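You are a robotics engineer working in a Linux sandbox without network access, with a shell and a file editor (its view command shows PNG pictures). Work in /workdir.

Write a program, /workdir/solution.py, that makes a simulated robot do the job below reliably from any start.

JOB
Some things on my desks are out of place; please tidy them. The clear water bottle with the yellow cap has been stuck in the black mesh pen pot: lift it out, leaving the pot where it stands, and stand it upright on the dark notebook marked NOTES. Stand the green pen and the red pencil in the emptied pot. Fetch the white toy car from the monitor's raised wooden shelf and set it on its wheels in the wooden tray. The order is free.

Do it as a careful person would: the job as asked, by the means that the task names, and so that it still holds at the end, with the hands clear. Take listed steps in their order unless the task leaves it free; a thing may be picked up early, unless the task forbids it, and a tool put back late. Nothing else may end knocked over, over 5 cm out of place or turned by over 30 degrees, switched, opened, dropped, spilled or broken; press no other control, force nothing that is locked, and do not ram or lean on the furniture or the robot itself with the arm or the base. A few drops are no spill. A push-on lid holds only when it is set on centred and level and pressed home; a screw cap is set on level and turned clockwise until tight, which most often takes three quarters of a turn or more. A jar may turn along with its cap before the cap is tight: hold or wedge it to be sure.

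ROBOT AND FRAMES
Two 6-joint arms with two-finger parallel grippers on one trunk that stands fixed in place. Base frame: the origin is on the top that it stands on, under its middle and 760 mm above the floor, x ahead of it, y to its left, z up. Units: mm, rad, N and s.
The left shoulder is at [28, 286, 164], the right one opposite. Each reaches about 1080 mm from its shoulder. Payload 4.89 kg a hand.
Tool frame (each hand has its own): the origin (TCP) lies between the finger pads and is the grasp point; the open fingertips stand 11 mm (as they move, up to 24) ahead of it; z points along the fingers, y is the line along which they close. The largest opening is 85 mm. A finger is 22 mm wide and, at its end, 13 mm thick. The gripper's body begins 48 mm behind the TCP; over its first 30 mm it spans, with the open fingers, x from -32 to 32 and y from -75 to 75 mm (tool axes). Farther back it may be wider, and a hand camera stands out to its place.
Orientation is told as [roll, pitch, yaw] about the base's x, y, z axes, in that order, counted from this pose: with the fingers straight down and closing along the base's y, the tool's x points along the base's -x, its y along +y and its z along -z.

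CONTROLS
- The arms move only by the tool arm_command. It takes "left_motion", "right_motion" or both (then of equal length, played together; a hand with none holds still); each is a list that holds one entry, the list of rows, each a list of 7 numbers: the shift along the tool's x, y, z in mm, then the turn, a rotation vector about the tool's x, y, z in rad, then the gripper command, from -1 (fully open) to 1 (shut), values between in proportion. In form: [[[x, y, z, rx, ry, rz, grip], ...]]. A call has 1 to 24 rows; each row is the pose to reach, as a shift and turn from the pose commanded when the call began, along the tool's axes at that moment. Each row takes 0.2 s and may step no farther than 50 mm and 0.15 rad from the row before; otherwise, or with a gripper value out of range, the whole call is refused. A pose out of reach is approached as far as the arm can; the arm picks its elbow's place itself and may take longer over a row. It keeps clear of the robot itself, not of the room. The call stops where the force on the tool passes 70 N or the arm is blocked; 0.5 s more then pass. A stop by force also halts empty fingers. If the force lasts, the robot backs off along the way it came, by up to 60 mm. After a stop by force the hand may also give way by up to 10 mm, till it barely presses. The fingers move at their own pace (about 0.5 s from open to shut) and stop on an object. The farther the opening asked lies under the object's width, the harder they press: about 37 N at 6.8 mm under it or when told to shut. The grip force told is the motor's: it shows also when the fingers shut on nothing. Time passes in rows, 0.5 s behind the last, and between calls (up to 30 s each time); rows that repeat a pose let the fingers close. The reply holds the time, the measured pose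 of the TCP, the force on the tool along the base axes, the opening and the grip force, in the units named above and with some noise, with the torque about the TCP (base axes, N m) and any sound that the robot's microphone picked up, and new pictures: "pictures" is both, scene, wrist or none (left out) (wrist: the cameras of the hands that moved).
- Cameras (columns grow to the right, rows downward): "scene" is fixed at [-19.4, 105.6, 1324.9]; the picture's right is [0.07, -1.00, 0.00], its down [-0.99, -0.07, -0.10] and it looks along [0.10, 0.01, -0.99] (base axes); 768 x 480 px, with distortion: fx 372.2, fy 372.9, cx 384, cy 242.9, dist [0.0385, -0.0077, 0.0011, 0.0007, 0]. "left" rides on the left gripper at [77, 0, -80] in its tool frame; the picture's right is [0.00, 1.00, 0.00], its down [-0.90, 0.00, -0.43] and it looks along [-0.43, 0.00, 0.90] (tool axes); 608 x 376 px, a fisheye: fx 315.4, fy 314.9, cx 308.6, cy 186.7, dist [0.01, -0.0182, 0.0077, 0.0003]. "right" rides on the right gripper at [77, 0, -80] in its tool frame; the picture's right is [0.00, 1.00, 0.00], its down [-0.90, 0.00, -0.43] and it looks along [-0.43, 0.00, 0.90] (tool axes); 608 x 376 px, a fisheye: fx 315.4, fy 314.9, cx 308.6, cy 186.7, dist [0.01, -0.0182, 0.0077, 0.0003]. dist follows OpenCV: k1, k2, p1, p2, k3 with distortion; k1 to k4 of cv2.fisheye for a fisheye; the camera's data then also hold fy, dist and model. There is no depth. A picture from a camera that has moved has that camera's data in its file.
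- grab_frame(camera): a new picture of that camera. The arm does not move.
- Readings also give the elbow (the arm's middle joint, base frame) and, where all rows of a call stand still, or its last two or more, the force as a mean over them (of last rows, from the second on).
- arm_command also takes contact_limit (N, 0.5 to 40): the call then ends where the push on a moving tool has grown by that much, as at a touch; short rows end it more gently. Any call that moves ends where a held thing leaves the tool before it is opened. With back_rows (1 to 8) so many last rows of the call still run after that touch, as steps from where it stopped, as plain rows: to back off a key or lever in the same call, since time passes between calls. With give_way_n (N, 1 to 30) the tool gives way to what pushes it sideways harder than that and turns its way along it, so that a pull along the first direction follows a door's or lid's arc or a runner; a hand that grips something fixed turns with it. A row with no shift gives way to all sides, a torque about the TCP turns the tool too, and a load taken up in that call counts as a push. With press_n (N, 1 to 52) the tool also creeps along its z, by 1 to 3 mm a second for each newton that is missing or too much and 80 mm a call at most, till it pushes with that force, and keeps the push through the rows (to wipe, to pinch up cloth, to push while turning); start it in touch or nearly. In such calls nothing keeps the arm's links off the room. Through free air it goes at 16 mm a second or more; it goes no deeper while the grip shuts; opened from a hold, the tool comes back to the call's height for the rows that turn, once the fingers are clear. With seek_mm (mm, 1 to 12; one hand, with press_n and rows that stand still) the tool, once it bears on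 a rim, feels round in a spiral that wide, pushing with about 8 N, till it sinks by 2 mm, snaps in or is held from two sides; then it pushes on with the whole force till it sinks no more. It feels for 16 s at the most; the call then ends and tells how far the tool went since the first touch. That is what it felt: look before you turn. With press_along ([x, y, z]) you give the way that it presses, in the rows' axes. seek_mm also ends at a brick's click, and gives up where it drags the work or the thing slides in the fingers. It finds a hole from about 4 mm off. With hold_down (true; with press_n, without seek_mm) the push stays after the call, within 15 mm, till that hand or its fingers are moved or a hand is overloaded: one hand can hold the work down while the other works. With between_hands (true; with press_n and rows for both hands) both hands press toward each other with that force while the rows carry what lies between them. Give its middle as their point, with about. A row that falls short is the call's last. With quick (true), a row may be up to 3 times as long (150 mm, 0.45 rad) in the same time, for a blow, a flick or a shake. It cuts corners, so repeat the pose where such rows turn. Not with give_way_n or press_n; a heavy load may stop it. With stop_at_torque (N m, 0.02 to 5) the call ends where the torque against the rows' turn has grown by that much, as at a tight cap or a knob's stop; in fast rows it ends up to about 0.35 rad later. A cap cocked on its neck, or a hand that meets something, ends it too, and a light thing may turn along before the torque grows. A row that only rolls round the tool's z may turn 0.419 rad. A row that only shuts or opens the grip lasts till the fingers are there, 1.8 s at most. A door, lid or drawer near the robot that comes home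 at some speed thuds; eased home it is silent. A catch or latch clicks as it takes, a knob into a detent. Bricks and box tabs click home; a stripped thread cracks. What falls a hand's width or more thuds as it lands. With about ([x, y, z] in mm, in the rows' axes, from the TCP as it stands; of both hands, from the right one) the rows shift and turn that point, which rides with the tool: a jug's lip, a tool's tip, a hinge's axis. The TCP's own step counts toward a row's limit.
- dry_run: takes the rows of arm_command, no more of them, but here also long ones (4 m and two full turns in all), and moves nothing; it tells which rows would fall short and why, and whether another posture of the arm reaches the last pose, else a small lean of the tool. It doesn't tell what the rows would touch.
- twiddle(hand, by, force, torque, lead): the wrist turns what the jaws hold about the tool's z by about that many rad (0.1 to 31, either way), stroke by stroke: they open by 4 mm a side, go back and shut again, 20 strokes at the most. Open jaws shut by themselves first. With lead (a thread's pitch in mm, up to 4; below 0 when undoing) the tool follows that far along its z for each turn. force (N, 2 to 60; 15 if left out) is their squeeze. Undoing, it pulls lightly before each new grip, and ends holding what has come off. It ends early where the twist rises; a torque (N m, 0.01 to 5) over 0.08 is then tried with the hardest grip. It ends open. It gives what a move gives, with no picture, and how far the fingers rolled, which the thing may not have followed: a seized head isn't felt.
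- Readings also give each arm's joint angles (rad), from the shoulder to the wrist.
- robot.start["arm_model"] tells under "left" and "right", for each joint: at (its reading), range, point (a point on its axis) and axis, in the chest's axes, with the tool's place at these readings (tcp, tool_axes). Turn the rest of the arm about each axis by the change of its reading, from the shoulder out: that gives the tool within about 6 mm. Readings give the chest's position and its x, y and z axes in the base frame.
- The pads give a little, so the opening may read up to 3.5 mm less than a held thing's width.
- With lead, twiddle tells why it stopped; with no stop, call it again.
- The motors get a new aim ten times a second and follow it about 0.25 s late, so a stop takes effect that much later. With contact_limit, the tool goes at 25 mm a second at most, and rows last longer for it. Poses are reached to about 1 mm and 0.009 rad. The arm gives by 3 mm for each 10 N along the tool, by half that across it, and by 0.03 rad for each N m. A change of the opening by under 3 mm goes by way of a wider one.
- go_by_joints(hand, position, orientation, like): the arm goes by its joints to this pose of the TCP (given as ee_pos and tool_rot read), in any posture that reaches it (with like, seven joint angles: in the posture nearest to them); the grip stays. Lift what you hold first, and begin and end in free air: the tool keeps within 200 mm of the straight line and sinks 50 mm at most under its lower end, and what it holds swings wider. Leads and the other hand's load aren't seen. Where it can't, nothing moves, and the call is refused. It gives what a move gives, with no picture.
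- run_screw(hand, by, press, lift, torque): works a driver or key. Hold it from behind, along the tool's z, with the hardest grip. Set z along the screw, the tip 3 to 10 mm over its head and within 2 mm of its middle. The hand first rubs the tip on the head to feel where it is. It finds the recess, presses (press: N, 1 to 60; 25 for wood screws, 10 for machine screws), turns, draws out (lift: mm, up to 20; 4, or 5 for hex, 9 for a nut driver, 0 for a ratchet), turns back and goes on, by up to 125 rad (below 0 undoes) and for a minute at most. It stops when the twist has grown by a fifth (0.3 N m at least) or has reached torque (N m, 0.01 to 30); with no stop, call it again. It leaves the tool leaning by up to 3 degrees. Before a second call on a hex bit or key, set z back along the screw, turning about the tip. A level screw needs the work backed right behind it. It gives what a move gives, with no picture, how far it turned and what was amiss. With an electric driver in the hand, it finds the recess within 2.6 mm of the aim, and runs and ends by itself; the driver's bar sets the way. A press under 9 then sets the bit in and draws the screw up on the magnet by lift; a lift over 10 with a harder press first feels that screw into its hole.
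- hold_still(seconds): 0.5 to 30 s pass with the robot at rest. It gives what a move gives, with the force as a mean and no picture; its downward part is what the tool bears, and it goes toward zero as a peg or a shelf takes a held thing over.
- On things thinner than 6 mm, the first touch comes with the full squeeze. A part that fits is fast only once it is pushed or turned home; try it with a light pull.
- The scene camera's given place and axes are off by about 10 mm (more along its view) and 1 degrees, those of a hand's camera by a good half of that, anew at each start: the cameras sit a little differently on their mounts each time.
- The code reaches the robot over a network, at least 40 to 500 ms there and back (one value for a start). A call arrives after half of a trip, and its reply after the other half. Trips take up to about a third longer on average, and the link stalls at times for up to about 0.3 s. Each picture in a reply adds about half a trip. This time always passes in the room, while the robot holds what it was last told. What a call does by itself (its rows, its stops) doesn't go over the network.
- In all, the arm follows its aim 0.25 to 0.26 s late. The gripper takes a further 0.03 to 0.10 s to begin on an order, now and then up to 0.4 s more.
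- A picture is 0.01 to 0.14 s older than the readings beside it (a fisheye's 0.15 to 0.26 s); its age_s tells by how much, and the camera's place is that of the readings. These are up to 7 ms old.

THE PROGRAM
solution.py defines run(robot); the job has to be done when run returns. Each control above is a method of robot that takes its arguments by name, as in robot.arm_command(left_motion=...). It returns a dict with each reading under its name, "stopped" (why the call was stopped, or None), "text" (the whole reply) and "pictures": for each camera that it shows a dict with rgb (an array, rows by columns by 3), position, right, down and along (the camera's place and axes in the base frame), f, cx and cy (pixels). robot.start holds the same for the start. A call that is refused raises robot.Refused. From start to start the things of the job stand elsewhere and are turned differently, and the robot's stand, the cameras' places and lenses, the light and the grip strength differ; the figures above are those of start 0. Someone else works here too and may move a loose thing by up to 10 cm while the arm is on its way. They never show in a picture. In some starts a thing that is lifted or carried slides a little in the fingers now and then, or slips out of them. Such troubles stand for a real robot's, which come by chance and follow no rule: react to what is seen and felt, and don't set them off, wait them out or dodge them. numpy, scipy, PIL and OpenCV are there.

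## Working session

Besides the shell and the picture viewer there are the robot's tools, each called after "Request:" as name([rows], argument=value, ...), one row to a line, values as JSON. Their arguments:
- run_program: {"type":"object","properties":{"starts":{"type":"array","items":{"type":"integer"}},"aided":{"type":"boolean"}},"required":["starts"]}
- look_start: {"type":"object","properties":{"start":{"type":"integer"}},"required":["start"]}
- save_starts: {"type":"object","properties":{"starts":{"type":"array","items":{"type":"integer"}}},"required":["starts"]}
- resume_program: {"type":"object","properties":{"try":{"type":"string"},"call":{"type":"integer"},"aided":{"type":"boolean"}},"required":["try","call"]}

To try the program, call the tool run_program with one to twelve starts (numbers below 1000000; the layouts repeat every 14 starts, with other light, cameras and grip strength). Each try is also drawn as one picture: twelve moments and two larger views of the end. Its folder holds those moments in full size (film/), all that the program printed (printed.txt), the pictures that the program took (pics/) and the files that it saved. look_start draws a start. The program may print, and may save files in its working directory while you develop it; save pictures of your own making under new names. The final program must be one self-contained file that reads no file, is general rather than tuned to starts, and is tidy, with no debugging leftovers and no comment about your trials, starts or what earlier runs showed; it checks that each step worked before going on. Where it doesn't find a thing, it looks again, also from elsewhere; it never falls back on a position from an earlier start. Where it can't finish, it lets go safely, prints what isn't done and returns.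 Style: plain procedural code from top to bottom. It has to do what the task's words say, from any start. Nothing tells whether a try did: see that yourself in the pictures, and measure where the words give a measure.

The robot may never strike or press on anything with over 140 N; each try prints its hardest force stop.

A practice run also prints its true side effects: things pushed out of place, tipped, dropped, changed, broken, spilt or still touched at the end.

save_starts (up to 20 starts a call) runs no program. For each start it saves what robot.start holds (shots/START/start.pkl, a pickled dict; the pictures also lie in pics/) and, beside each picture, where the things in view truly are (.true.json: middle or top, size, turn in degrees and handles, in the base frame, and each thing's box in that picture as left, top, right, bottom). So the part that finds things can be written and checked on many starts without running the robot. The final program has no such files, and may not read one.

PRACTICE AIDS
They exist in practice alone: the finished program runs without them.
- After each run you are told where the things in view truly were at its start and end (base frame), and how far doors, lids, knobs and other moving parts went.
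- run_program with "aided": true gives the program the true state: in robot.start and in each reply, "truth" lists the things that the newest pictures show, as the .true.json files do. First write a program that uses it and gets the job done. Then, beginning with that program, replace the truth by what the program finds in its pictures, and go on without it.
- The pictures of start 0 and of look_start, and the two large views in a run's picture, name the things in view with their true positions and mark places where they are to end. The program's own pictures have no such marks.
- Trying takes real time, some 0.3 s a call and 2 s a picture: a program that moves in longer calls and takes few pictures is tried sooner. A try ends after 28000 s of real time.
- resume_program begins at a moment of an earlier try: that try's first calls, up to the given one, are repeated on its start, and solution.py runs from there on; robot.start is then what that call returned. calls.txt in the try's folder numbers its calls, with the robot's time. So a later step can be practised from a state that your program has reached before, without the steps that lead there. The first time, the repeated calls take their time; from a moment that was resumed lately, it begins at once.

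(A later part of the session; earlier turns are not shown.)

Request:
run_program(starts=[254,255,256,257,258,259,260,261,262,263,264,265], aided=false)

```text
start 254: the program ran to its end; ended at 627 s after 333 calls; force stops 0; side effects: none; picture: runs/047_start254/film.png
truly, at the start (base frame, mm): water bottle middle [400.0, 0.0, 111.0], turned 0.0 degrees; notebook middle [550.0, -141.0, 7.0], turned -89.0 degrees; pen middle [69.0, -188.0, 5.0], turned 172.0 degrees; pen pot top [400.0, 0.0, 4.0], turned 0.0 degrees; pencil middle [133.0, 77.0, 4.0], turned -138.0 degrees; toy coupe middle [-53.0, 947.0, 167.0], turned 4.0 degrees; wooden tray top [530.0, 60.0, 6.0], turned 90.0 degrees; spray bottle trigger middle [563.0, -270.0, 225.0], turned to -0.0 degrees (shut 0.0, open 20.0); lid middle [400.0, 0.0, 214.0], turned 0.0 degrees; spray bottle middle [600.0, -270.0, 135.0], turned 0.0 degrees; power strip switch middle [652.0, 215.0, 40.0], turned to 12.0 degrees (shut -12.0, open 12.0); water dish middle [590.0, -400.0, 20.0], turned 0.0 degrees; wooden tray middle [530.0, 60.0, 23.0], turned 90.0 degrees; harmonica middle [400.0, 200.0, 11.0], turned -105.0 degrees; capo jaw middle [526.0, -310.0, 6.0], turned to -0.0 degrees (shut 0.0, open 25.0); aa battery middle [501.0, 314.0, 7.0], turned 20.0 degrees
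truly, at the end (base frame, mm): water bottle middle [542.0, -147.0, 120.0], turned 0.0 degrees; notebook middle [550.0, -141.0, 7.0], turned -89.0 degrees; pen middle [407.0, 0.0, 63.0], turned 141.0 degrees; pen pot top [400.0, 0.0, 4.0], turned 0.0 degrees; pencil middle [409.0, -13.0, 75.0], turned 142.0 degrees; toy coupe middle [528.0, 59.0, 18.0], turned -139.0 degrees; wooden tray top [530.0, 60.0, 6.0], turned 90.0 degrees; studio speaker middle [97.0, 1036.0, 247.0], turned -17.0 degrees
truly, parts that move: spray bottle trigger turns from 0 (shut) to 20 (open) degrees: -0 at the start, -0 to -0 on the way, -0 at the end; power strip switch turns from -12 (shut) to 12 (open) degrees: 12 at the start, 12 to 12 on the way, 12 at the end; capo jaw turns from 0 (shut) to 25 (open) degrees: -0 at the start, -0 to -0 on the way, -0 at the end; tempo dial turns from 0 (shut) to 270 (open) degrees: 67.5 at the start, 67.5 to 67.5 on the way, 67.5 at the end; metronome switch turns from -12 (shut) to 12 (open) degrees: -12 at the start, -12 to -12 on the way, -12 at the end; drive gain knob turns from 0 (shut) to 270 (open) degrees: 135 at the start, 135 to 135 on the way, 135 at the end; drive pedal footswitch slides from 0 (shut) to 2 (open) mm: -0 at the start, -0 to -0 on the way, -0 at the end; drive tone knob turns from 0 (shut) to 270 (open) degrees: 135 at the start, 135 to 135 on the way, 135 at the end
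pen into the pot: the left arm did not get where it should (stopped in row 1 (left hand): the held thing left the tool; the commanded pose is now the measured one)
pen into the pot: stopped in row 22 (left hand): the held thing left the tool; the commanded pose is now the measured one
pencil into the pot: something is in the way of the fingers

start 255: the program ran to its end; ended at 474 s after 262 calls; force stops 0; side effects: none; picture: runs/047_start255/film.png
truly, at the start (base frame, mm): water bottle middle [400.0, 0.0, 111.0], turned 0.0 degrees; notebook middle [440.0, -160.0, 7.0], turned -88.0 degrees; pen middle [162.0, -219.0, 5.0], turned 34.0 degrees; pen pot top [400.0, 0.0, 4.0], turned 0.0 degrees; pencil middle [154.0, 33.0, 4.0], turned 66.0 degrees; toy coupe middle [-53.0, 947.0, 167.0], turned 4.0 degrees; wooden tray top [530.0, 60.0, 6.0], turned 90.0 degrees; spray bottle trigger middle [563.0, -270.0, 225.0], turned to -0.0 degrees (shut 0.0, open 20.0); lid middle [400.0, 0.0, 214.0], turned 0.0 degrees; spray bottle middle [600.0, -270.0, 135.0], turned 0.0 degrees; water dish middle [590.0, -400.0, 20.0], turned 0.0 degrees; crumpled paper ball middle [549.0, -520.0, 16.0]; wooden tray middle [530.0, 60.0, 23.0], turned 90.0 degrees; capo jaw middle [526.0, -310.0, 6.0], turned to -0.0 degrees (shut 0.0, open 25.0); power strip switch middle [652.0, 215.0, 40.0], turned to 12.0 degrees (shut -12.0, open 12.0); guitar capo middle [512.0, -312.0, 6.0], turned 100.0 degrees
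truly, at the end (base frame, mm): water bottle middle [441.0, -161.0, 120.0], turned 1.0 degrees; notebook middle [440.0, -160.0, 7.0], turned -88.0 degrees; pen middle [404.0, -6.0, 63.0], turned -26.0 degrees; pen pot top [400.0, 0.0, 4.0], turned 0.0 degrees; pencil middle [417.0, -1.0, 77.0], turned -28.0 degrees; toy coupe middle [529.0, 62.0, 18.0], turned 175.0 degrees; wooden tray top [530.0, 60.0, 6.0], turned 90.0 degrees; microphone middle [320.0, 1090.0, 529.0], turned 0.0 degrees; microphone boom middle [672.0, 1027.0, 504.0], turned to -0.1 degrees (shut 0.0, open 40.0); studio speaker middle [97.0, 1036.0, 247.0], turned -17.0 degrees
truly, parts that move: spray bottle trigger turns from 0 (shut) to 20 (open) degrees: -0 at the start, -0 to -0 on the way, -0 at the end; capo jaw turns from 0 (shut) to 25 (open) degrees: -0 at the start, -0 to -0 on the way, -0 at the end; power strip switch turns from -12 (shut) to 12 (open) degrees: 12 at the start, 12 to 12 on the way, 12 at the end; tempo dial turns from 0 (shut) to 270 (open) degrees: 67.5 at the start, 67.5 to 67.5 on the way, 67.5 at the end; metronome switch turns from -12 (shut) to 12 (open) degrees: -12 at the start, -12 to -12 on the way, -12 at the end; drive gain knob turns from 0 (shut) to 270 (open) degrees: 135 at the start, 135 to 135 on the way, 135 at the end; drive pedal footswitch slides from 0 (shut) to 2 (open) mm: -0 at the start, -0 to -0 on the way, -0 at the end; drive tone knob turns from 0 (shut) to 270 (open) degrees: 135 at the start, 135 to 135 on the way, 135 at the end

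start 256: the program ran to its end; ended at 496 s after 266 calls; force stops 0; side effects: none; picture: runs/047_start256/film.png
truly, at the start (base frame, mm): water bottle middle [350.0, 50.0, 111.0], turned 0.0 degrees; notebook middle [390.0, -110.0, 7.0], turned -88.0 degrees; pen middle [112.0, 219.0, 5.0], turned -50.0 degrees; pen pot top [350.0, 50.0, 4.0], turned 0.0 degrees; pencil middle [120.0, -111.0, 4.0], turned 132.0 degrees; toy coupe middle [-103.0, 997.0, 167.0], turned 4.0 degrees; wooden tray top [480.0, 110.0, 6.0], turned 90.0 degrees; spray bottle middle [550.0, -220.0, 135.0], turned 0.0 degrees; power strip switch middle [602.0, 265.0, 40.0], turned to 12.0 degrees (shut -12.0, open 12.0); aa battery middle [451.0, 364.0, 7.0], turned 20.0 degrees; water dish middle [540.0, -350.0, 20.0], turned 0.0 degrees; guitar string box middle [491.0, 468.0, 12.0], turned -81.0 degrees; lid middle [350.0, 50.0, 214.0], turned 0.0 degrees; capo jaw middle [476.0, -260.0, 6.0], turned to -0.0 degrees (shut 0.0, open 25.0); bass string box middle [495.0, 468.0, 4.0], turned -90.0 degrees; wooden tray middle [480.0, 110.0, 23.0], turned 90.0 degrees
truly, at the end (base frame, mm): water bottle middle [386.0, -110.0, 120.0], turned 2.0 degrees; notebook middle [390.0, -110.0, 7.0], turned -88.0 degrees; pen middle [354.0, 46.0, 63.0], turned -29.0 degrees; pen pot top [350.0, 50.0, 4.0], turned 0.0 degrees; pencil middle [367.0, 50.0, 76.0], turned 147.0 degrees; toy coupe middle [478.0, 114.0, 18.0], turned 179.0 degrees; wooden tray top [480.0, 110.0, 6.0], turned 90.0 degrees
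truly, parts that move: power strip switch turns from -12 (shut) to 12 (open) degrees: 12 at the start, 12 to 12 on the way, 12 at the end; capo jaw turns from 0 (shut) to 25 (open) degrees: -0 at the start, -0 to -0 on the way, -0 at the end; tempo dial turns from 0 (shut) to 270 (open) degrees: 67.5 at the start, 67.5 to 67.5 on the way, 67.5 at the end; spray bottle trigger turns from 0 (shut) to 20 (open) degrees: -0 at the start, -0 to -0 on the way, -0 at the end; drive gain knob turns from 0 (shut) to 270 (open) degrees: 135 at the start, 135 to 135 on the way, 135 at the end; drive pedal footswitch slides from 0 (shut) to 2 (open) mm: -0 at the start, -0 to -0 on the way, -0 at the end; drive tone knob turns from 0 (shut) to 270 (open) degrees: 135 at the start, 135 to 135 on the way, 135 at the end; echo time knob turns from 0 (shut) to 270 (open) degrees: 135 at the start, 135 to 135 on the way, 135 at the end

start 257: the program ran to its end; ended at 623 s after 296 calls; force stops 0; side effects: none; picture: runs/047_start257/film.png
truly, at the start (base frame, mm): water bottle middle [350.0, 0.0, 111.0], turned 0.0 degrees; notebook middle [390.0, -160.0, 7.0], turned -88.0 degrees; pen middle [135.0, 45.0, 5.0], turned -91.0 degrees; pen pot top [350.0, 0.0, 4.0], turned 0.0 degrees; pencil middle [207.0, -116.0, 4.0], turned 82.0 degrees; toy coupe middle [-103.0, 947.0, 167.0], turned 4.0 degrees; wooden tray top [480.0, 60.0, 6.0], turned 90.0 degrees; spray bottle trigger middle [513.0, -270.0, 225.0], turned to -0.0 degrees (shut 0.0, open 20.0); spray bottle middle [550.0, -270.0, 135.0], turned 0.0 degrees; power strip switch middle [602.0, 215.0, 40.0], turned to 12.0 degrees (shut -12.0, open 12.0); water dish middle [540.0, -400.0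, 20.0], turned 0.0 degrees; capo jaw middle [476.0, -310.0, 6.0], turned to -0.0 degrees (shut 0.0, open 25.0); guitar capo middle [462.0, -312.0, 6.0], turned 100.0 degrees; lid middle [350.0, 0.0, 214.0], turned 0.0 degrees; crumpled paper ball middle [499.0, -520.0, 16.0]; wooden tray middle [480.0, 60.0, 23.0], turned 90.0 degrees
truly, at the end (base frame, mm): water bottle middle [386.0, -160.0, 120.0], turned 0.0 degrees; notebook middle [390.0, -160.0, 7.0], turned -88.0 degrees; pen middle [355.0, 8.0, 63.0], turned -154.0 degrees; pen pot top [352.0, 2.0, 4.0], turned 0.0 degrees; pencil middle [373.0, -5.0, 80.0], turned 177.0 degrees; toy coupe middle [486.0, 65.0, 18.0], turned -133.0 degrees; wooden tray top [480.0, 60.0, 6.0], turned 90.0 degrees; microphone boom middle [622.0, 1027.0, 504.0], turned to -0.1 degrees (shut 0.0, open 40.0); studio speaker middle [47.0, 1036.0, 247.0], turned -17.0 degrees
truly, parts that move: spray bottle trigger turns from 0 (shut) to 20 (open) degrees: -0 at the start, -0 to -0 on the way, -0 at the end; power strip switch turns from -12 (shut) to 12 (open) degrees: 12 at the start, 12 to 12 on the way, 12 at the end; capo jaw turns from 0 (shut) to 25 (open) degrees: -0 at the start, -0 to -0 on the way, -0 at the end; drive gain knob turns from 0 (shut) to 270 (open) degrees: 135 at the start, 135 to 135 on the way, 135 at the end; drive pedal footswitch slides from 0 (shut) to 2 (open) mm: -0 at the start, -0 to -0 on the way, -0 at the end; drive tone knob turns from 0 (shut) to 270 (open) degrees: 135 at the start, 135 to 135 on the way, 135 at the end; tempo dial turns from 0 (shut) to 270 (open) degrees: 67.5 at the start, 67.5 to 67.5 on the way, 67.5 at the end; metronome switch turns from -12 (shut) to 12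 (open) degrees: -12 at the start, -12 to -12 on the way, -12 at the end
pencil into the pot: the fingers are 0 mm apart and do not hold it as they should

start 258: the program ran to its end; ended at 452 s after 260 calls; force stops 0; side effects: none; picture: runs/047_start258/film.png
truly, at the start (base frame, mm): water bottle middle [400.0, 0.0, 111.0], turned 0.0 degrees; notebook middle [440.0, -160.0, 7.0], turned -88.0 degrees; pen middle [220.0, -5.0, 5.0], turned 171.0 degrees; pen pot top [400.0, 0.0, 4.0], turned 0.0 degrees; pencil middle [78.0, -143.0, 4.0], turned 137.0 degrees; toy coupe middle [-53.0, 947.0, 167.0], turned 4.0 degrees; wooden tray top [530.0, 60.0, 6.0], turned 90.0 degrees; spray bottle trigger middle [563.0, -270.0, 225.0], turned to -0.0 degrees (shut 0.0, open 20.0); spray bottle middle [600.0, -270.0, 135.0], turned 0.0 degrees; lid middle [400.0, 0.0, 214.0], turned 0.0 degrees; power strip switch middle [652.0, 215.0, 40.0], turned to 12.0 degrees (shut -12.0, open 12.0); wooden tray middle [530.0, 60.0, 23.0], turned 90.0 degrees; harmonica middle [400.0, 200.0, 11.0], turned -105.0 degrees; aa battery middle [501.0, 314.0, 7.0], turned 20.0 degrees; capo jaw middle [526.0, -310.0, 6.0], turned to -0.0 degrees (shut 0.0, open 25.0); guitar capo middle [512.0, -312.0, 6.0], turned 100.0 degrees
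truly, at the end (base frame, mm): water bottle middle [439.0, -160.0, 120.0], turned 1.0 degrees; notebook middle [440.0, -160.0, 7.0], turned -88.0 degrees; pen middle [402.0, -3.0, 63.0], turned 147.0 degrees; pen pot top [400.0, 0.0, 4.0], turned 0.0 degrees; pencil middle [416.0, -2.0, 75.0], turned 148.0 degrees; toy coupe middle [530.0, 62.0, 18.0], turned -180.0 degrees; wooden tray top [530.0, 60.0, 6.0], turned 90.0 degrees; microphone middle [320.0, 1090.0, 529.0], turned 0.0 degrees; studio speaker middle [97.0, 1036.0, 247.0], turned -17.0 degrees
truly, parts that move: spray bottle trigger turns from 0 (shut) to 20 (open) degrees: -0 at the start, -0 to -0 on the way, -0 at the end; power strip switch turns from -12 (shut) to 12 (open) degrees: 12 at the start, 12 to 12 on the way, 12 at the end; capo jaw turns from 0 (shut) to 25 (open) degrees: -0 at the start, -0 to -0 on the way, -0 at the end; drive gain knob turns from 0 (shut) to 270 (open) degrees: 135 at the start, 135 to 135 on the way, 135 at the end; tempo dial turns from 0 (shut) to 270 (open) degrees: 67.5 at the start, 67.5 to 67.5 on the way, 67.5 at the end; metronome switch turns from -12 (shut) to 12 (open) degrees: -12 at the start, -12 to -12 on the way, -12 at the end; drive pedal footswitch slides from 0 (shut) to 2 (open) mm: -0 at the start, -0 to -0 on the way, -0 at the end; drive tone knob turns from 0 (shut) to 270 (open) degrees: 135 at the start, 135 to 135 on the way, 135 at the end

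start 259: the program ran to its end; ended at 600 s after 314 calls; force stops 0; side effects: none; picture: runs/047_start259/film.png
truly, at the start (base frame, mm): water bottle middle [400.0, 0.0, 111.0], turned 0.0 degrees; notebook middle [440.0, -160.0, 7.0], turned -88.0 degrees; pen middle [101.0, 114.0, 5.0], turned 46.0 degrees; pen pot top [400.0, 0.0, 4.0], turned 0.0 degrees; pencil middle [192.0, -90.0, 4.0], turned -136.0 degrees; toy coupe middle [-53.0, 947.0, 167.0], turned 4.0 degrees; wooden tray top [530.0, 60.0, 6.0], turned 90.0 degrees; spray bottle trigger middle [563.0, -270.0, 225.0], turned to -0.0 degrees (shut 0.0, open 20.0); spray bottle middle [600.0, -270.0, 135.0], turned 0.0 degrees; lid middle [400.0, 0.0, 214.0], turned 0.0 degrees; capo jaw middle [526.0, -310.0, 6.0], turned to -0.0 degrees (shut 0.0, open 25.0); guitar capo middle [512.0, -312.0, 6.0], turned 100.0 degrees; water dish middle [590.0, -400.0, 20.0], turned 0.0 degrees; power strip switch middle [652.0, 215.0, 40.0], turned to 12.0 degrees (shut -12.0, open 12.0); wooden tray middle [530.0, 60.0, 23.0], turned 90.0 degrees; patch lead middle [408.0, -375.0, 11.0]
truly, at the end (base frame, mm): water bottle middle [435.0, -159.0, 120.0], turned 1.0 degrees; notebook middle [440.0, -160.0, 7.0], turned -88.0 degrees; pen middle [405.0, 7.0, 63.0], turned 19.0 degrees; pen pot top [400.0, 0.0, 4.0], turned 0.0 degrees; pencil middle [417.0, 0.0, 76.0], turned -154.0 degrees; toy coupe middle [535.0, 62.0, 18.0], turned -135.0 degrees; wooden tray top [530.0, 60.0, 6.0], turned 90.0 degrees; studio speaker middle [97.0, 1036.0, 247.0], turned -17.0 degrees
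truly, parts that move: spray bottle trigger turns from 0 (shut) to 20 (open) degrees: -0 at the start, -0 to -0 on the way, -0 at the end; capo jaw turns from 0 (shut) to 25 (open) degrees: -0 at the start, -0 to -0 on the way, -0 at the end; power strip switch turns from -12 (shut) to 12 (open) degrees: 12 at the start, 12 to 12 on the way, 12 at the end; drive gain knob turns from 0 (shut) to 270 (open) degrees: 135 at the start, 135 to 135 on the way, 135 at the end; tempo dial turns from 0 (shut) to 270 (open) degrees: 67.5 at the start, 67.5 to 67.5 on the way, 67.5 at the end; metronome switch turns from -12 (shut) to 12 (open) degrees: -12 at the start, -12 to -12 on the way, -12 at the end; drive pedal footswitch slides from 0 (shut) to 2 (open) mm: -0 at the start, -0 to -0 on the way, -0 at the end; drive tone knob turns from 0 (shut) to 270 (open) degrees: 135 at the start, 135 to 135 on the way, 135 at the end

start 260: the program ran to its end; ended at 487 s after 261 calls; force stops 0; side effects: none; picture: runs/047_start260/film.png
truly, at the start (base frame, mm): water bottle middle [350.0, 0.0, 111.0], turned 0.0 degrees; notebook middle [390.0, -160.0, 7.0], turned -88.0 degrees; pen middle [61.0, 133.0, 5.0], turned 17.0 degrees; pen pot top [350.0, 0.0, 4.0], turned 0.0 degrees; pencil middle [219.0, -89.0, 4.0], turned 91.0 degrees; toy coupe middle [-103.0, 947.0, 167.0], turned 4.0 degrees; wooden tray top [480.0, 60.0, 6.0], turned 90.0 degrees; spray bottle trigger middle [513.0, -270.0, 225.0], turned to -0.0 degrees (shut 0.0, open 20.0); spray bottle middle [550.0, -270.0, 135.0], turned 0.0 degrees; power strip switch middle [602.0, 215.0, 40.0], turned to 12.0 degrees (shut -12.0, open 12.0); lid middle [350.0, 0.0, 214.0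], turned 0.0 degrees; aa battery middle [451.0, 314.0, 7.0], turned 20.0 degrees; wooden tray middle [480.0, 60.0, 23.0], turned 90.0 degrees; capo jaw middle [476.0, -310.0, 6.0], turned to -0.0 degrees (shut 0.0, open 25.0); guitar capo middle [462.0, -312.0, 6.0], turned 100.0 degrees; guitar string box middle [491.0, 418.0, 12.0], turned -81.0 degrees
truly, at the end (base frame, mm): water bottle middle [389.0, -164.0, 120.0], turned 1.0 degrees; notebook middle [390.0, -160.0, 7.0], turned -88.0 degrees; pen middle [366.0, -10.0, 70.0], turned -30.0 degrees; pen pot top [350.0, 0.0, 4.0], turned 0.0 degrees; pencil middle [367.0, 0.0, 76.0], turned 150.0 degrees; toy coupe middle [483.0, 62.0, 18.0], turned -147.0 degrees; wooden tray top [480.0, 60.0, 6.0], turned 90.0 degrees; studio speaker middle [47.0, 1036.0, 247.0], turned -17.0 degrees
truly, parts that move: spray bottle trigger turns from 0 (shut) to 20 (open) degrees: -0 at the start, -0 to -0 on the way, -0 at the end; power strip switch turns from -12 (shut) to 12 (open) degrees: 12 at the start, 12 to 12 on the way, 12 at the end; capo jaw turns from 0 (shut) to 25 (open) degrees: -0 at the start, -0 to -0 on the way, -0 at the end; drive gain knob turns from 0 (shut) to 270 (open) degrees: 135 at the start, 135 to 135 on the way, 135 at the end; drive pedal footswitch slides from 0 (shut) to 2 (open) mm: -0 at the start, -0 to -0 on the way, -0 at the end; drive tone knob turns from 0 (shut) to 270 (open) degrees: 135 at the start, 135 to 135 on the way, 135 at the end; tempo dial turns from 0 (shut) to 270 (open) degrees: 67.5 at the start, 67.5 to 67.5 on the way, 67.5 at the end; metronome switch turns from -12 (shut) to 12 (open) degrees: -12 at the start, -12 to -12 on the way, -12 at the end

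start 261: the program ran to its end; ended at 490 s after 263 calls; force stops 0; side effects: none; picture: runs/047_start261/film.png
truly, at the start (base frame, mm): water bottle middle [400.0, 0.0, 111.0], turned 0.0 degrees; notebook middle [440.0, -160.0, 7.0], turned -88.0 degrees; pen middle [98.0, 39.0, 5.0], turned 92.0 degrees; pen pot top [400.0, 0.0, 4.0], turned 0.0 degrees; pencil middle [292.0, -161.0, 4.0], turned 105.0 degrees; toy coupe middle [-53.0, 947.0, 167.0], turned 4.0 degrees; wooden tray top [530.0, 60.0, 6.0], turned 90.0 degrees; spray bottle trigger middle [563.0, -270.0, 225.0], turned to -0.0 degrees (shut 0.0, open 20.0); lid middle [400.0, 0.0, 214.0], turned 0.0 degrees; spray bottle middle [600.0, -270.0, 135.0], turned 0.0 degrees; water dish middle [590.0, -400.0, 20.0], turned 0.0 degrees; capo jaw middle [526.0, -310.0, 6.0], turned to -0.0 degrees (shut 0.0, open 25.0); wooden tray middle [530.0, 60.0, 23.0], turned 90.0 degrees; guitar capo middle [512.0, -312.0, 6.0], turned 100.0 degrees; power strip switch middle [652.0, 215.0, 40.0], turned to 12.0 degrees (shut -12.0, open 12.0); crumpled paper ball middle [549.0, -520.0, 16.0]
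truly, at the end (base frame, mm): water bottle middle [438.0, -159.0, 120.0], turned 2.0 degrees; notebook middle [440.0, -160.0, 7.0], turned -88.0 degrees; pen middle [404.0, -5.0, 63.0], turned -28.0 degrees; pen pot top [400.0, 0.0, 4.0], turned 0.0 degrees; pencil middle [417.0, -1.0, 77.0], turned -29.0 degrees; toy coupe middle [524.0, 55.0, 18.0], turned -136.0 degrees; wooden tray top [530.0, 60.0, 6.0], turned 90.0 degrees; microphone middle [320.0, 1090.0, 529.0], turned 0.0 degrees; microphone boom middle [672.0, 1027.0, 504.0], turned to -0.1 degrees (shut 0.0, open 40.0); studio speaker middle [97.0, 1036.0, 247.0], turned -17.0 degrees
truly, parts that move: spray bottle trigger turns from 0 (shut) to 20 (open) degrees: -0 at the start, -0 to -0 on the way, -0 at the end; capo jaw turns from 0 (shut) to 25 (open) degrees: -0 at the start, -0 to -0 on the way, -0 at the end; power strip switch turns from -12 (shut) to 12 (open) degrees: 12 at the start, 12 to 12 on the way, 12 at the end; tempo dial turns from 0 (shut) to 270 (open) degrees: 67.5 at the start, 67.5 to 67.5 on the way, 67.5 at the end; metronome switch turns from -12 (shut) to 12 (open) degrees: -12 at the start, -12 to -12 on the way, -12 at the end; drive gain knob turns from 0 (shut) to 270 (open) degrees: 135 at the start, 135 to 135 on the way, 135 at the end; drive pedal footswitch slides from 0 (shut) to 2 (open) mm: -0 at the start, -0 to -0 on the way, -0 at the end; drive tone knob turns from 0 (shut) to 270 (open) degrees: 135 at the start, 135 to 135 on the way, 135 at the end

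start 262: the program ran to its end; ended at 503 s after 259 calls; force stops 0; side effects: none; picture: runs/047_start262/film.png
truly, at the start (base frame, mm): water bottle middle [400.0, 0.0, 111.0], turned 0.0 degrees; notebook middle [440.0, -160.0, 7.0], turned -88.0 degrees; pen middle [109.0, -22.0, 5.0], turned 115.0 degrees; pen pot top [400.0, 0.0, 4.0], turned 0.0 degrees; pencil middle [249.0, -132.0, 4.0], turned 94.0 degrees; toy coupe middle [-53.0, 947.0, 167.0], turned 4.0 degrees; wooden tray top [530.0, 60.0, 6.0], turned 90.0 degrees; spray bottle trigger middle [563.0, -270.0, 225.0], turned to -0.0 degrees (shut 0.0, open 20.0); power strip switch middle [652.0, 215.0, 40.0], turned to 12.0 degrees (shut -12.0, open 12.0); spray bottle middle [600.0, -270.0, 135.0], turned 0.0 degrees; lid middle [400.0, 0.0, 214.0], turned 0.0 degrees; wooden tray middle [530.0, 60.0, 23.0], turned 90.0 degrees; aa battery middle [501.0, 314.0, 7.0], turned 20.0 degrees; guitar capo middle [512.0, -312.0, 6.0], turned 100.0 degrees; capo jaw middle [526.0, -310.0, 6.0], turned to -0.0 degrees (shut 0.0, open 25.0); harmonica middle [400.0, 200.0, 11.0], turned -105.0 degrees
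truly, at the end (base frame, mm): water bottle middle [432.0, -158.0, 120.0], turned 0.0 degrees; notebook middle [440.0, -160.0, 7.0], turned -88.0 degrees; pen middle [404.0, -2.0, 62.0], turned 122.0 degrees; pen pot top [399.0, 1.0, 4.0], turned 0.0 degrees; pencil middle [401.0, -16.0, 75.0], turned 122.0 degrees; toy coupe middle [532.0, 62.0, 18.0], turned 135.0 degrees; wooden tray top [530.0, 60.0, 6.0], turned 90.0 degrees; monitor power button middle [117.0, 897.0, 356.0], slid to -0.0 (shut 0.0, open 1.0); brightness button middle [78.0, 905.0, 356.0], slid to -0.0 (shut 0.0, open 1.0); studio speaker middle [97.0, 1036.0, 247.0], turned -17.0 degrees
truly, parts that move: spray bottle trigger turns from 0 (shut) to 20 (open) degrees: -0 at the start, -0 to -0 on the way, -0 at the end; power strip switch turns from -12 (shut) to 12 (open) degrees: 12 at the start, 12 to 12 on the way, 12 at the end; capo jaw turns from 0 (shut) to 25 (open) degrees: -0 at the start, -0 to -0 on the way, -0 at the end; drive gain knob turns from 0 (shut) to 270 (open) degrees: 135 at the start, 135 to 135 on the way, 135 at the end; drive tone knob turns from 0 (shut) to 270 (open) degrees: 135 at the start, 135 to 135 on the way, 135 at the end; tempo dial turns from 0 (shut) to 270 (open) degrees: 67.5 at the start, 67.5 to 67.5 on the way, 67.5 at the end; metronome switch turns from -12 (shut) to 12 (open) degrees: -12 at the start, -12 to -12 on the way, -12 at the end; drive pedal footswitch slides from 0 (shut) to 2 (open) mm: -0 at the start, -0 to -0 on the way, -0 at the end

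start 263: the program ran to its end; ended at 509 s after 294 calls; force stops 0; side effects: none; picture: runs/047_start263/film.png
truly, at the start (base frame, mm): water bottle middle [400.0, 0.0, 111.0], turned 0.0 degrees; notebook middle [440.0, -160.0, 7.0], turned -88.0 degrees; pen middle [260.0, -50.0, 5.0], turned 96.0 degrees; pen pot top [400.0, 0.0, 4.0], turned 0.0 degrees; pencil middle [152.0, -84.0, 4.0], turned 145.0 degrees; toy coupe middle [-53.0, 947.0, 167.0], turned 4.0 degrees; wooden tray top [530.0, 60.0, 6.0], turned 90.0 degrees; spray bottle trigger middle [563.0, -270.0, 225.0], turned to -0.0 degrees (shut 0.0, open 20.0); spray bottle middle [600.0, -270.0, 135.0], turned 0.0 degrees; water dish middle [590.0, -400.0, 20.0], turned 0.0 degrees; lid middle [400.0, 0.0, 214.0], turned 0.0 degrees; capo jaw middle [526.0, -310.0, 6.0], turned to -0.0 degrees (shut 0.0, open 25.0); crumpled paper ball middle [549.0, -520.0, 16.0]; guitar capo middle [512.0, -312.0, 6.0], turned 100.0 degrees; power strip switch middle [652.0, 215.0, 40.0], turned to 12.0 degrees (shut -12.0, open 12.0); patch lead middle [408.0, -375.0, 11.0]
truly, at the end (base frame, mm): water bottle middle [440.0, -164.0, 120.0], turned 1.0 degrees; notebook middle [440.0, -160.0, 7.0], turned -88.0 degrees; pen middle [402.0, -3.0, 62.0], turned 119.0 degrees; pen pot top [400.0, 0.0, 4.0], turned 0.0 degrees; pencil middle [414.0, -9.0, 76.0], turned 120.0 degrees; toy coupe middle [522.0, 63.0, 18.0], turned 175.0 degrees; wooden tray top [530.0, 60.0, 6.0], turned 90.0 degrees; studio speaker middle [97.0, 1036.0, 247.0], turned -17.0 degrees
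truly, parts that move: spray bottle trigger turns from 0 (shut) to 20 (open) degrees: -0 at the start, -0 to -0 on the way, -0 at the end; capo jaw turns from 0 (shut) to 25 (open) degrees: -0 at the start, -0 to -0 on the way, -0 at the end; power strip switch turns from -12 (shut) to 12 (open) degrees: 12 at the start, 12 to 12 on the way, 12 at the end; tempo dial turns from 0 (shut) to 270 (open) degrees: 67.5 at the start, 67.5 to 67.5 on the way, 67.5 at the end; metronome switch turns from -12 (shut) to 12 (open) degrees: -12 at the start, -12 to -12 on the way, -12 at the end; drive gain knob turns from 0 (shut) to 270 (open) degrees: 135 at the start, 135 to 135 on the way, 135 at the end; drive pedal footswitch slides from 0 (shut) to 2 (open) mm: -0 at the start, -0 to -0 on the way, -0 at the end; drive tone knob turns from 0 (shut) to 270 (open) degrees: 135 at the start, 135 to 135 on the way, 135 at the end
pen into the pot: the left arm did not get where it should (stopped in row 2 (left hand): the held thing left the tool; the commanded pose is now the measured one)

start 264: the program ran to its end; ended at 435 s after 259 calls; force stops 0; side effects: none; picture: runs/047_start264/film.png
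truly, at the start (base frame, mm): water bottle middle [350.0, 50.0, 111.0], turned 0.0 degrees; notebook middle [390.0, -110.0, 7.0], turned -88.0 degrees; pen middle [245.0, -20.0, 5.0], turned 98.0 degrees; pen pot top [350.0, 50.0, 4.0], turned 0.0 degrees; pencil middle [125.0, -9.0, 4.0], turned 111.0 degrees; toy coupe middle [-103.0, 997.0, 167.0], turned 4.0 degrees; wooden tray top [480.0, 110.0, 6.0], turned 90.0 degrees; spray bottle trigger middle [513.0, -220.0, 225.0], turned to -0.0 degrees (shut 0.0, open 20.0); spray bottle middle [550.0, -220.0, 135.0], turned 0.0 degrees; power strip switch middle [602.0, 265.0, 40.0], turned to 12.0 degrees (shut -12.0, open 12.0); capo jaw middle [476.0, -260.0, 6.0], turned to -0.0 degrees (shut 0.0, open 25.0); guitar capo middle [462.0, -262.0, 6.0], turned 100.0 degrees; lid middle [350.0, 50.0, 214.0], turned 0.0 degrees; water dish middle [540.0, -350.0, 20.0], turned 0.0 degrees; aa battery middle [451.0, 364.0, 7.0], turned 20.0 degrees; guitar string box middle [491.0, 468.0, 12.0], turned -81.0 degrees
truly, at the end (base frame, mm): water bottle middle [389.0, -111.0, 120.0], turned 1.0 degrees; notebook middle [390.0, -110.0, 7.0], turned -88.0 degrees; pen middle [357.0, 49.0, 62.0], turned 129.0 degrees; pen pot top [350.0, 50.0, 4.0], turned 0.0 degrees; pencil middle [354.0, 31.0, 78.0], turned 119.0 degrees; toy coupe middle [467.0, 112.0, 18.0], turned -180.0 degrees; wooden tray top [480.0, 110.0, 6.0], turned 90.0 degrees
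truly, parts that move: spray bottle trigger turns from 0 (shut) to 20 (open) degrees: -0 at the start, -0 to -0 on the way, -0 at the end; power strip switch turns from -12 (shut) to 12 (open) degrees: 12 at the start, 12 to 12 on the way, 12 at the end; capo jaw turns from 0 (shut) to 25 (open) degrees: -0 at the start, -0 to -0 on the way, -0 at the end; drive gain knob turns from 0 (shut) to 270 (open) degrees: 135 at the start, 135 to 135 on the way, 135 at the end; tempo dial turns from 0 (shut) to 270 (open) degrees: 67.5 at the start, 67.5 to 67.5 on the way, 67.5 at the end; drive pedal footswitch slides from 0 (shut) to 2 (open) mm: -0 at the start, -0 to -0 on the way, -0 at the end; drive tone knob turns from 0 (shut) to 270 (open) degrees: 135 at the start, 135 to 135 on the way, 135 at the end; echo time knob turns from 0 (shut) to 270 (open) degrees: 135 at the start, 135 to 135 on the way, 135 at the end

start 265: the program ran to its end; ended at 498 s after 302 calls; force stops 0; side effects: none; picture: runs/047_start265/film.png
truly, at the start (base frame, mm): water bottle middle [400.0, 0.0, 111.0], turned 0.0 degrees; notebook middle [416.0, -140.0, 7.0], turned -87.0 degrees; pen middle [79.0, -139.0, 5.0], turned 87.0 degrees; pen pot top [400.0, 0.0, 4.0], turned 0.0 degrees; pencil middle [165.0, 97.0, 4.0], turned -98.0 degrees; toy coupe middle [-53.0, 947.0, 167.0], turned 4.0 degrees; wooden tray top [530.0, 60.0, 6.0], turned 90.0 degrees; spray bottle trigger middle [564.0, -265.0, 226.0], turned to -0.0 degrees (shut 0.0, open 20.0); spray bottle middle [601.0, -267.0, 135.0], turned 1.0 degrees; lid middle [400.0, 0.0, 214.0], turned 0.0 degrees; power strip switch middle [652.0, 215.0, 40.0], turned to 12.0 degrees (shut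 -12.0, open 12.0); water dish middle [590.0, -400.0, 20.0], turned 0.0 degrees; aa battery middle [501.0, 314.0, 7.0], turned 20.0 degrees; harmonica middle [400.0, 200.0, 11.0], turned -105.0 degrees; capo jaw middle [526.0, -310.0, 6.0], turned to -0.0 degrees (shut 0.0, open 25.0); wooden tray middle [530.0, 60.0, 23.0], turned 90.0 degrees
truly, at the end (base frame, mm): water bottle middle [416.0, -142.0, 120.0], turned 0.0 degrees; notebook middle [416.0, -140.0, 7.0], turned -87.0 degrees; pen middle [403.0, -4.0, 62.0], turned 121.0 degrees; pen pot top [400.0, 0.0, 4.0], turned 0.0 degrees; pencil middle [416.0, -9.0, 77.0], turned -59.0 degrees; toy coupe middle [534.0, 63.0, 18.0], turned -179.0 degrees; wooden tray top [530.0, 60.0, 6.0], turned 90.0 degrees; microphone middle [320.0, 1090.0, 529.0], turned 0.0 degrees; microphone boom middle [672.0, 1027.0, 504.0], turned to -0.1 degrees (shut 0.0, open 40.0); studio speaker middle [97.0, 1036.0, 247.0], turned -17.0 degrees
truly, parts that move: spray bottle trigger turns from 0 (shut) to 20 (open) degrees: -0 at the start, -0 to -0 on the way, -0 at the end; power strip switch turns from -12 (shut) to 12 (open) degrees: 12 at the start, 12 to 12 on the way, 12 at the end; capo jaw turns from 0 (shut) to 25 (open) degrees: -0 at the start, -0 to -0 on the way, -0 at the end; tempo dial turns from 0 (shut) to 270 (open) degrees: 67.5 at the start, 67.5 to 67.5 on the way, 67.5 at the end; metronome switch turns from -12 (shut) to 12 (open) degrees: -12 at the start, -12 to -12 on the way, -12 at the end; drive gain knob turns from 0 (shut) to 270 (open) degrees: 135 at the start, 135 to 135 on the way, 135 at the end; drive pedal footswitch slides from 0 (shut) to 2 (open) mm: -0 at the start, -0 to -0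 on the way, -0 at the end; drive tone knob turns from 0 (shut) to 270 (open) degrees: 135 at the start, 135 to 135 on the way, 135 at the end
pencil into the pot: the pencil is not where it should be
```

View /workdir/runs/047_start260/film.png

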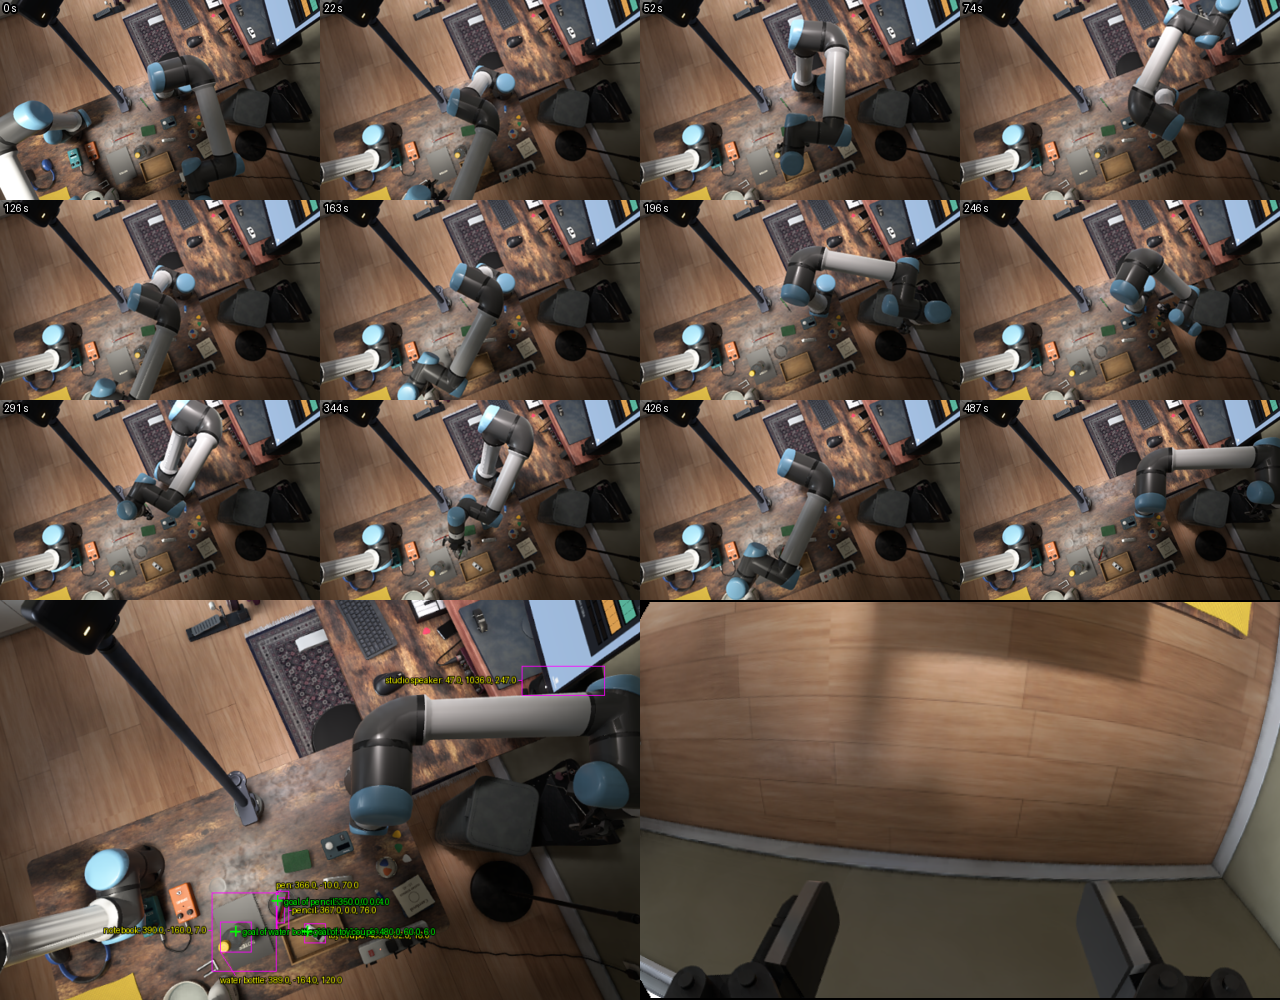

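```bash
cd /workdir/runs; for s in 254 255 256 257 258 259 260 261 262 263 264 265; do echo "== $s"; cat 047_start$s/printed.txt; ls 047_start$s/pics/*.png | tail -5 | xargs -n1 basename | tr '\n' ' '; echo; done; ls 047_start260/film
```

```text
== 254
pen into the pot: the left arm did not get where it should (stopped in row 1 (left hand): the held thing left the tool; the commanded pose is now the measured one)
pen into the pot: stopped in row 22 (left hand): the held thing left the tool; the commanded pose is now the measured one
pencil into the pot: something is in the way of the fingers
359_left.png 362_left.png 365_left.png 368_left.png 371_left.png 
== 255
281_left.png 284_left.png 288_left.png 291_left.png 294_left.png 
== 256
288_left.png 291_left.png 294_left.png 297_left.png 300_left.png 
== 257
pencil into the pot: the fingers are 0 mm apart and do not hold it as they should
323_left.png 326_left.png 329_left.png 332_left.png 335_left.png 
== 258
280_left.png 283_left.png 287_left.png 290_left.png 293_left.png 
== 259
338_right.png 342_right.png 345_right.png 348_right.png 351_right.png 
== 260
282_left.png 285_left.png 288_left.png 292_left.png 295_left.png 
== 261
283_left.png 286_left.png 290_left.png 293_left.png 296_left.png 
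== 262
280_left.png 283_left.png 287_left.png 290_left.png 293_left.png 
== 263
pen into the pot: the left arm did not get where it should (stopped in row 2 (left hand): the held thing left the tool; the commanded pose is now the measured one)
316_left.png 319_left.png 322_left.png 325_left.png 329_left.png 
== 264
279_left.png 282_left.png 286_left.png 289_left.png 292_left.png 
== 265
pencil into the pot: the pencil is not where it should be
325_left.png 328_left.png 331_left.png 334_left.png 337_left.png 
00_0s.png
01_22s.png
02_52s.png
03_74s.png
04_126s.png
05_163s.png
06_196s.png
07_246s.png
08_291s.png
09_344s.png
10_426s.png
11_487s.png
```

```bash
cd /workdir; cat > /tmp/mont47.py <<'E'
import glob, cv2, numpy as np, sys
def sheet(starts, out):
    rows=[]
    for s in starts:
        fs=sorted(glob.glob(f'runs/047_start{s}/pics/*.png'))
        row=[]
        for f in (fs[-4], fs[-2], fs[-1]):
            im=cv2.imread(f); im=cv2.resize(im,(608,376))
            cv2.putText(im,f'{s} {f.split("/")[-1]}',(5,20),cv2.FONT_HERSHEY_SIMPLEX,0.6,(0,255,255),2)
            row.append(im)
        rows.append(np.hstack(row))
    cv2.imwrite(out,np.vstack(rows))
sheet([254,255,256,257],'/tmp/m47a.png')
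sheet([258,259,260,261],'/tmp/m47b.png')
sheet([262,263,264,265],'/tmp/m47c.png')
E
python3 /tmp/mont47.py
```

```text
(no output)
```

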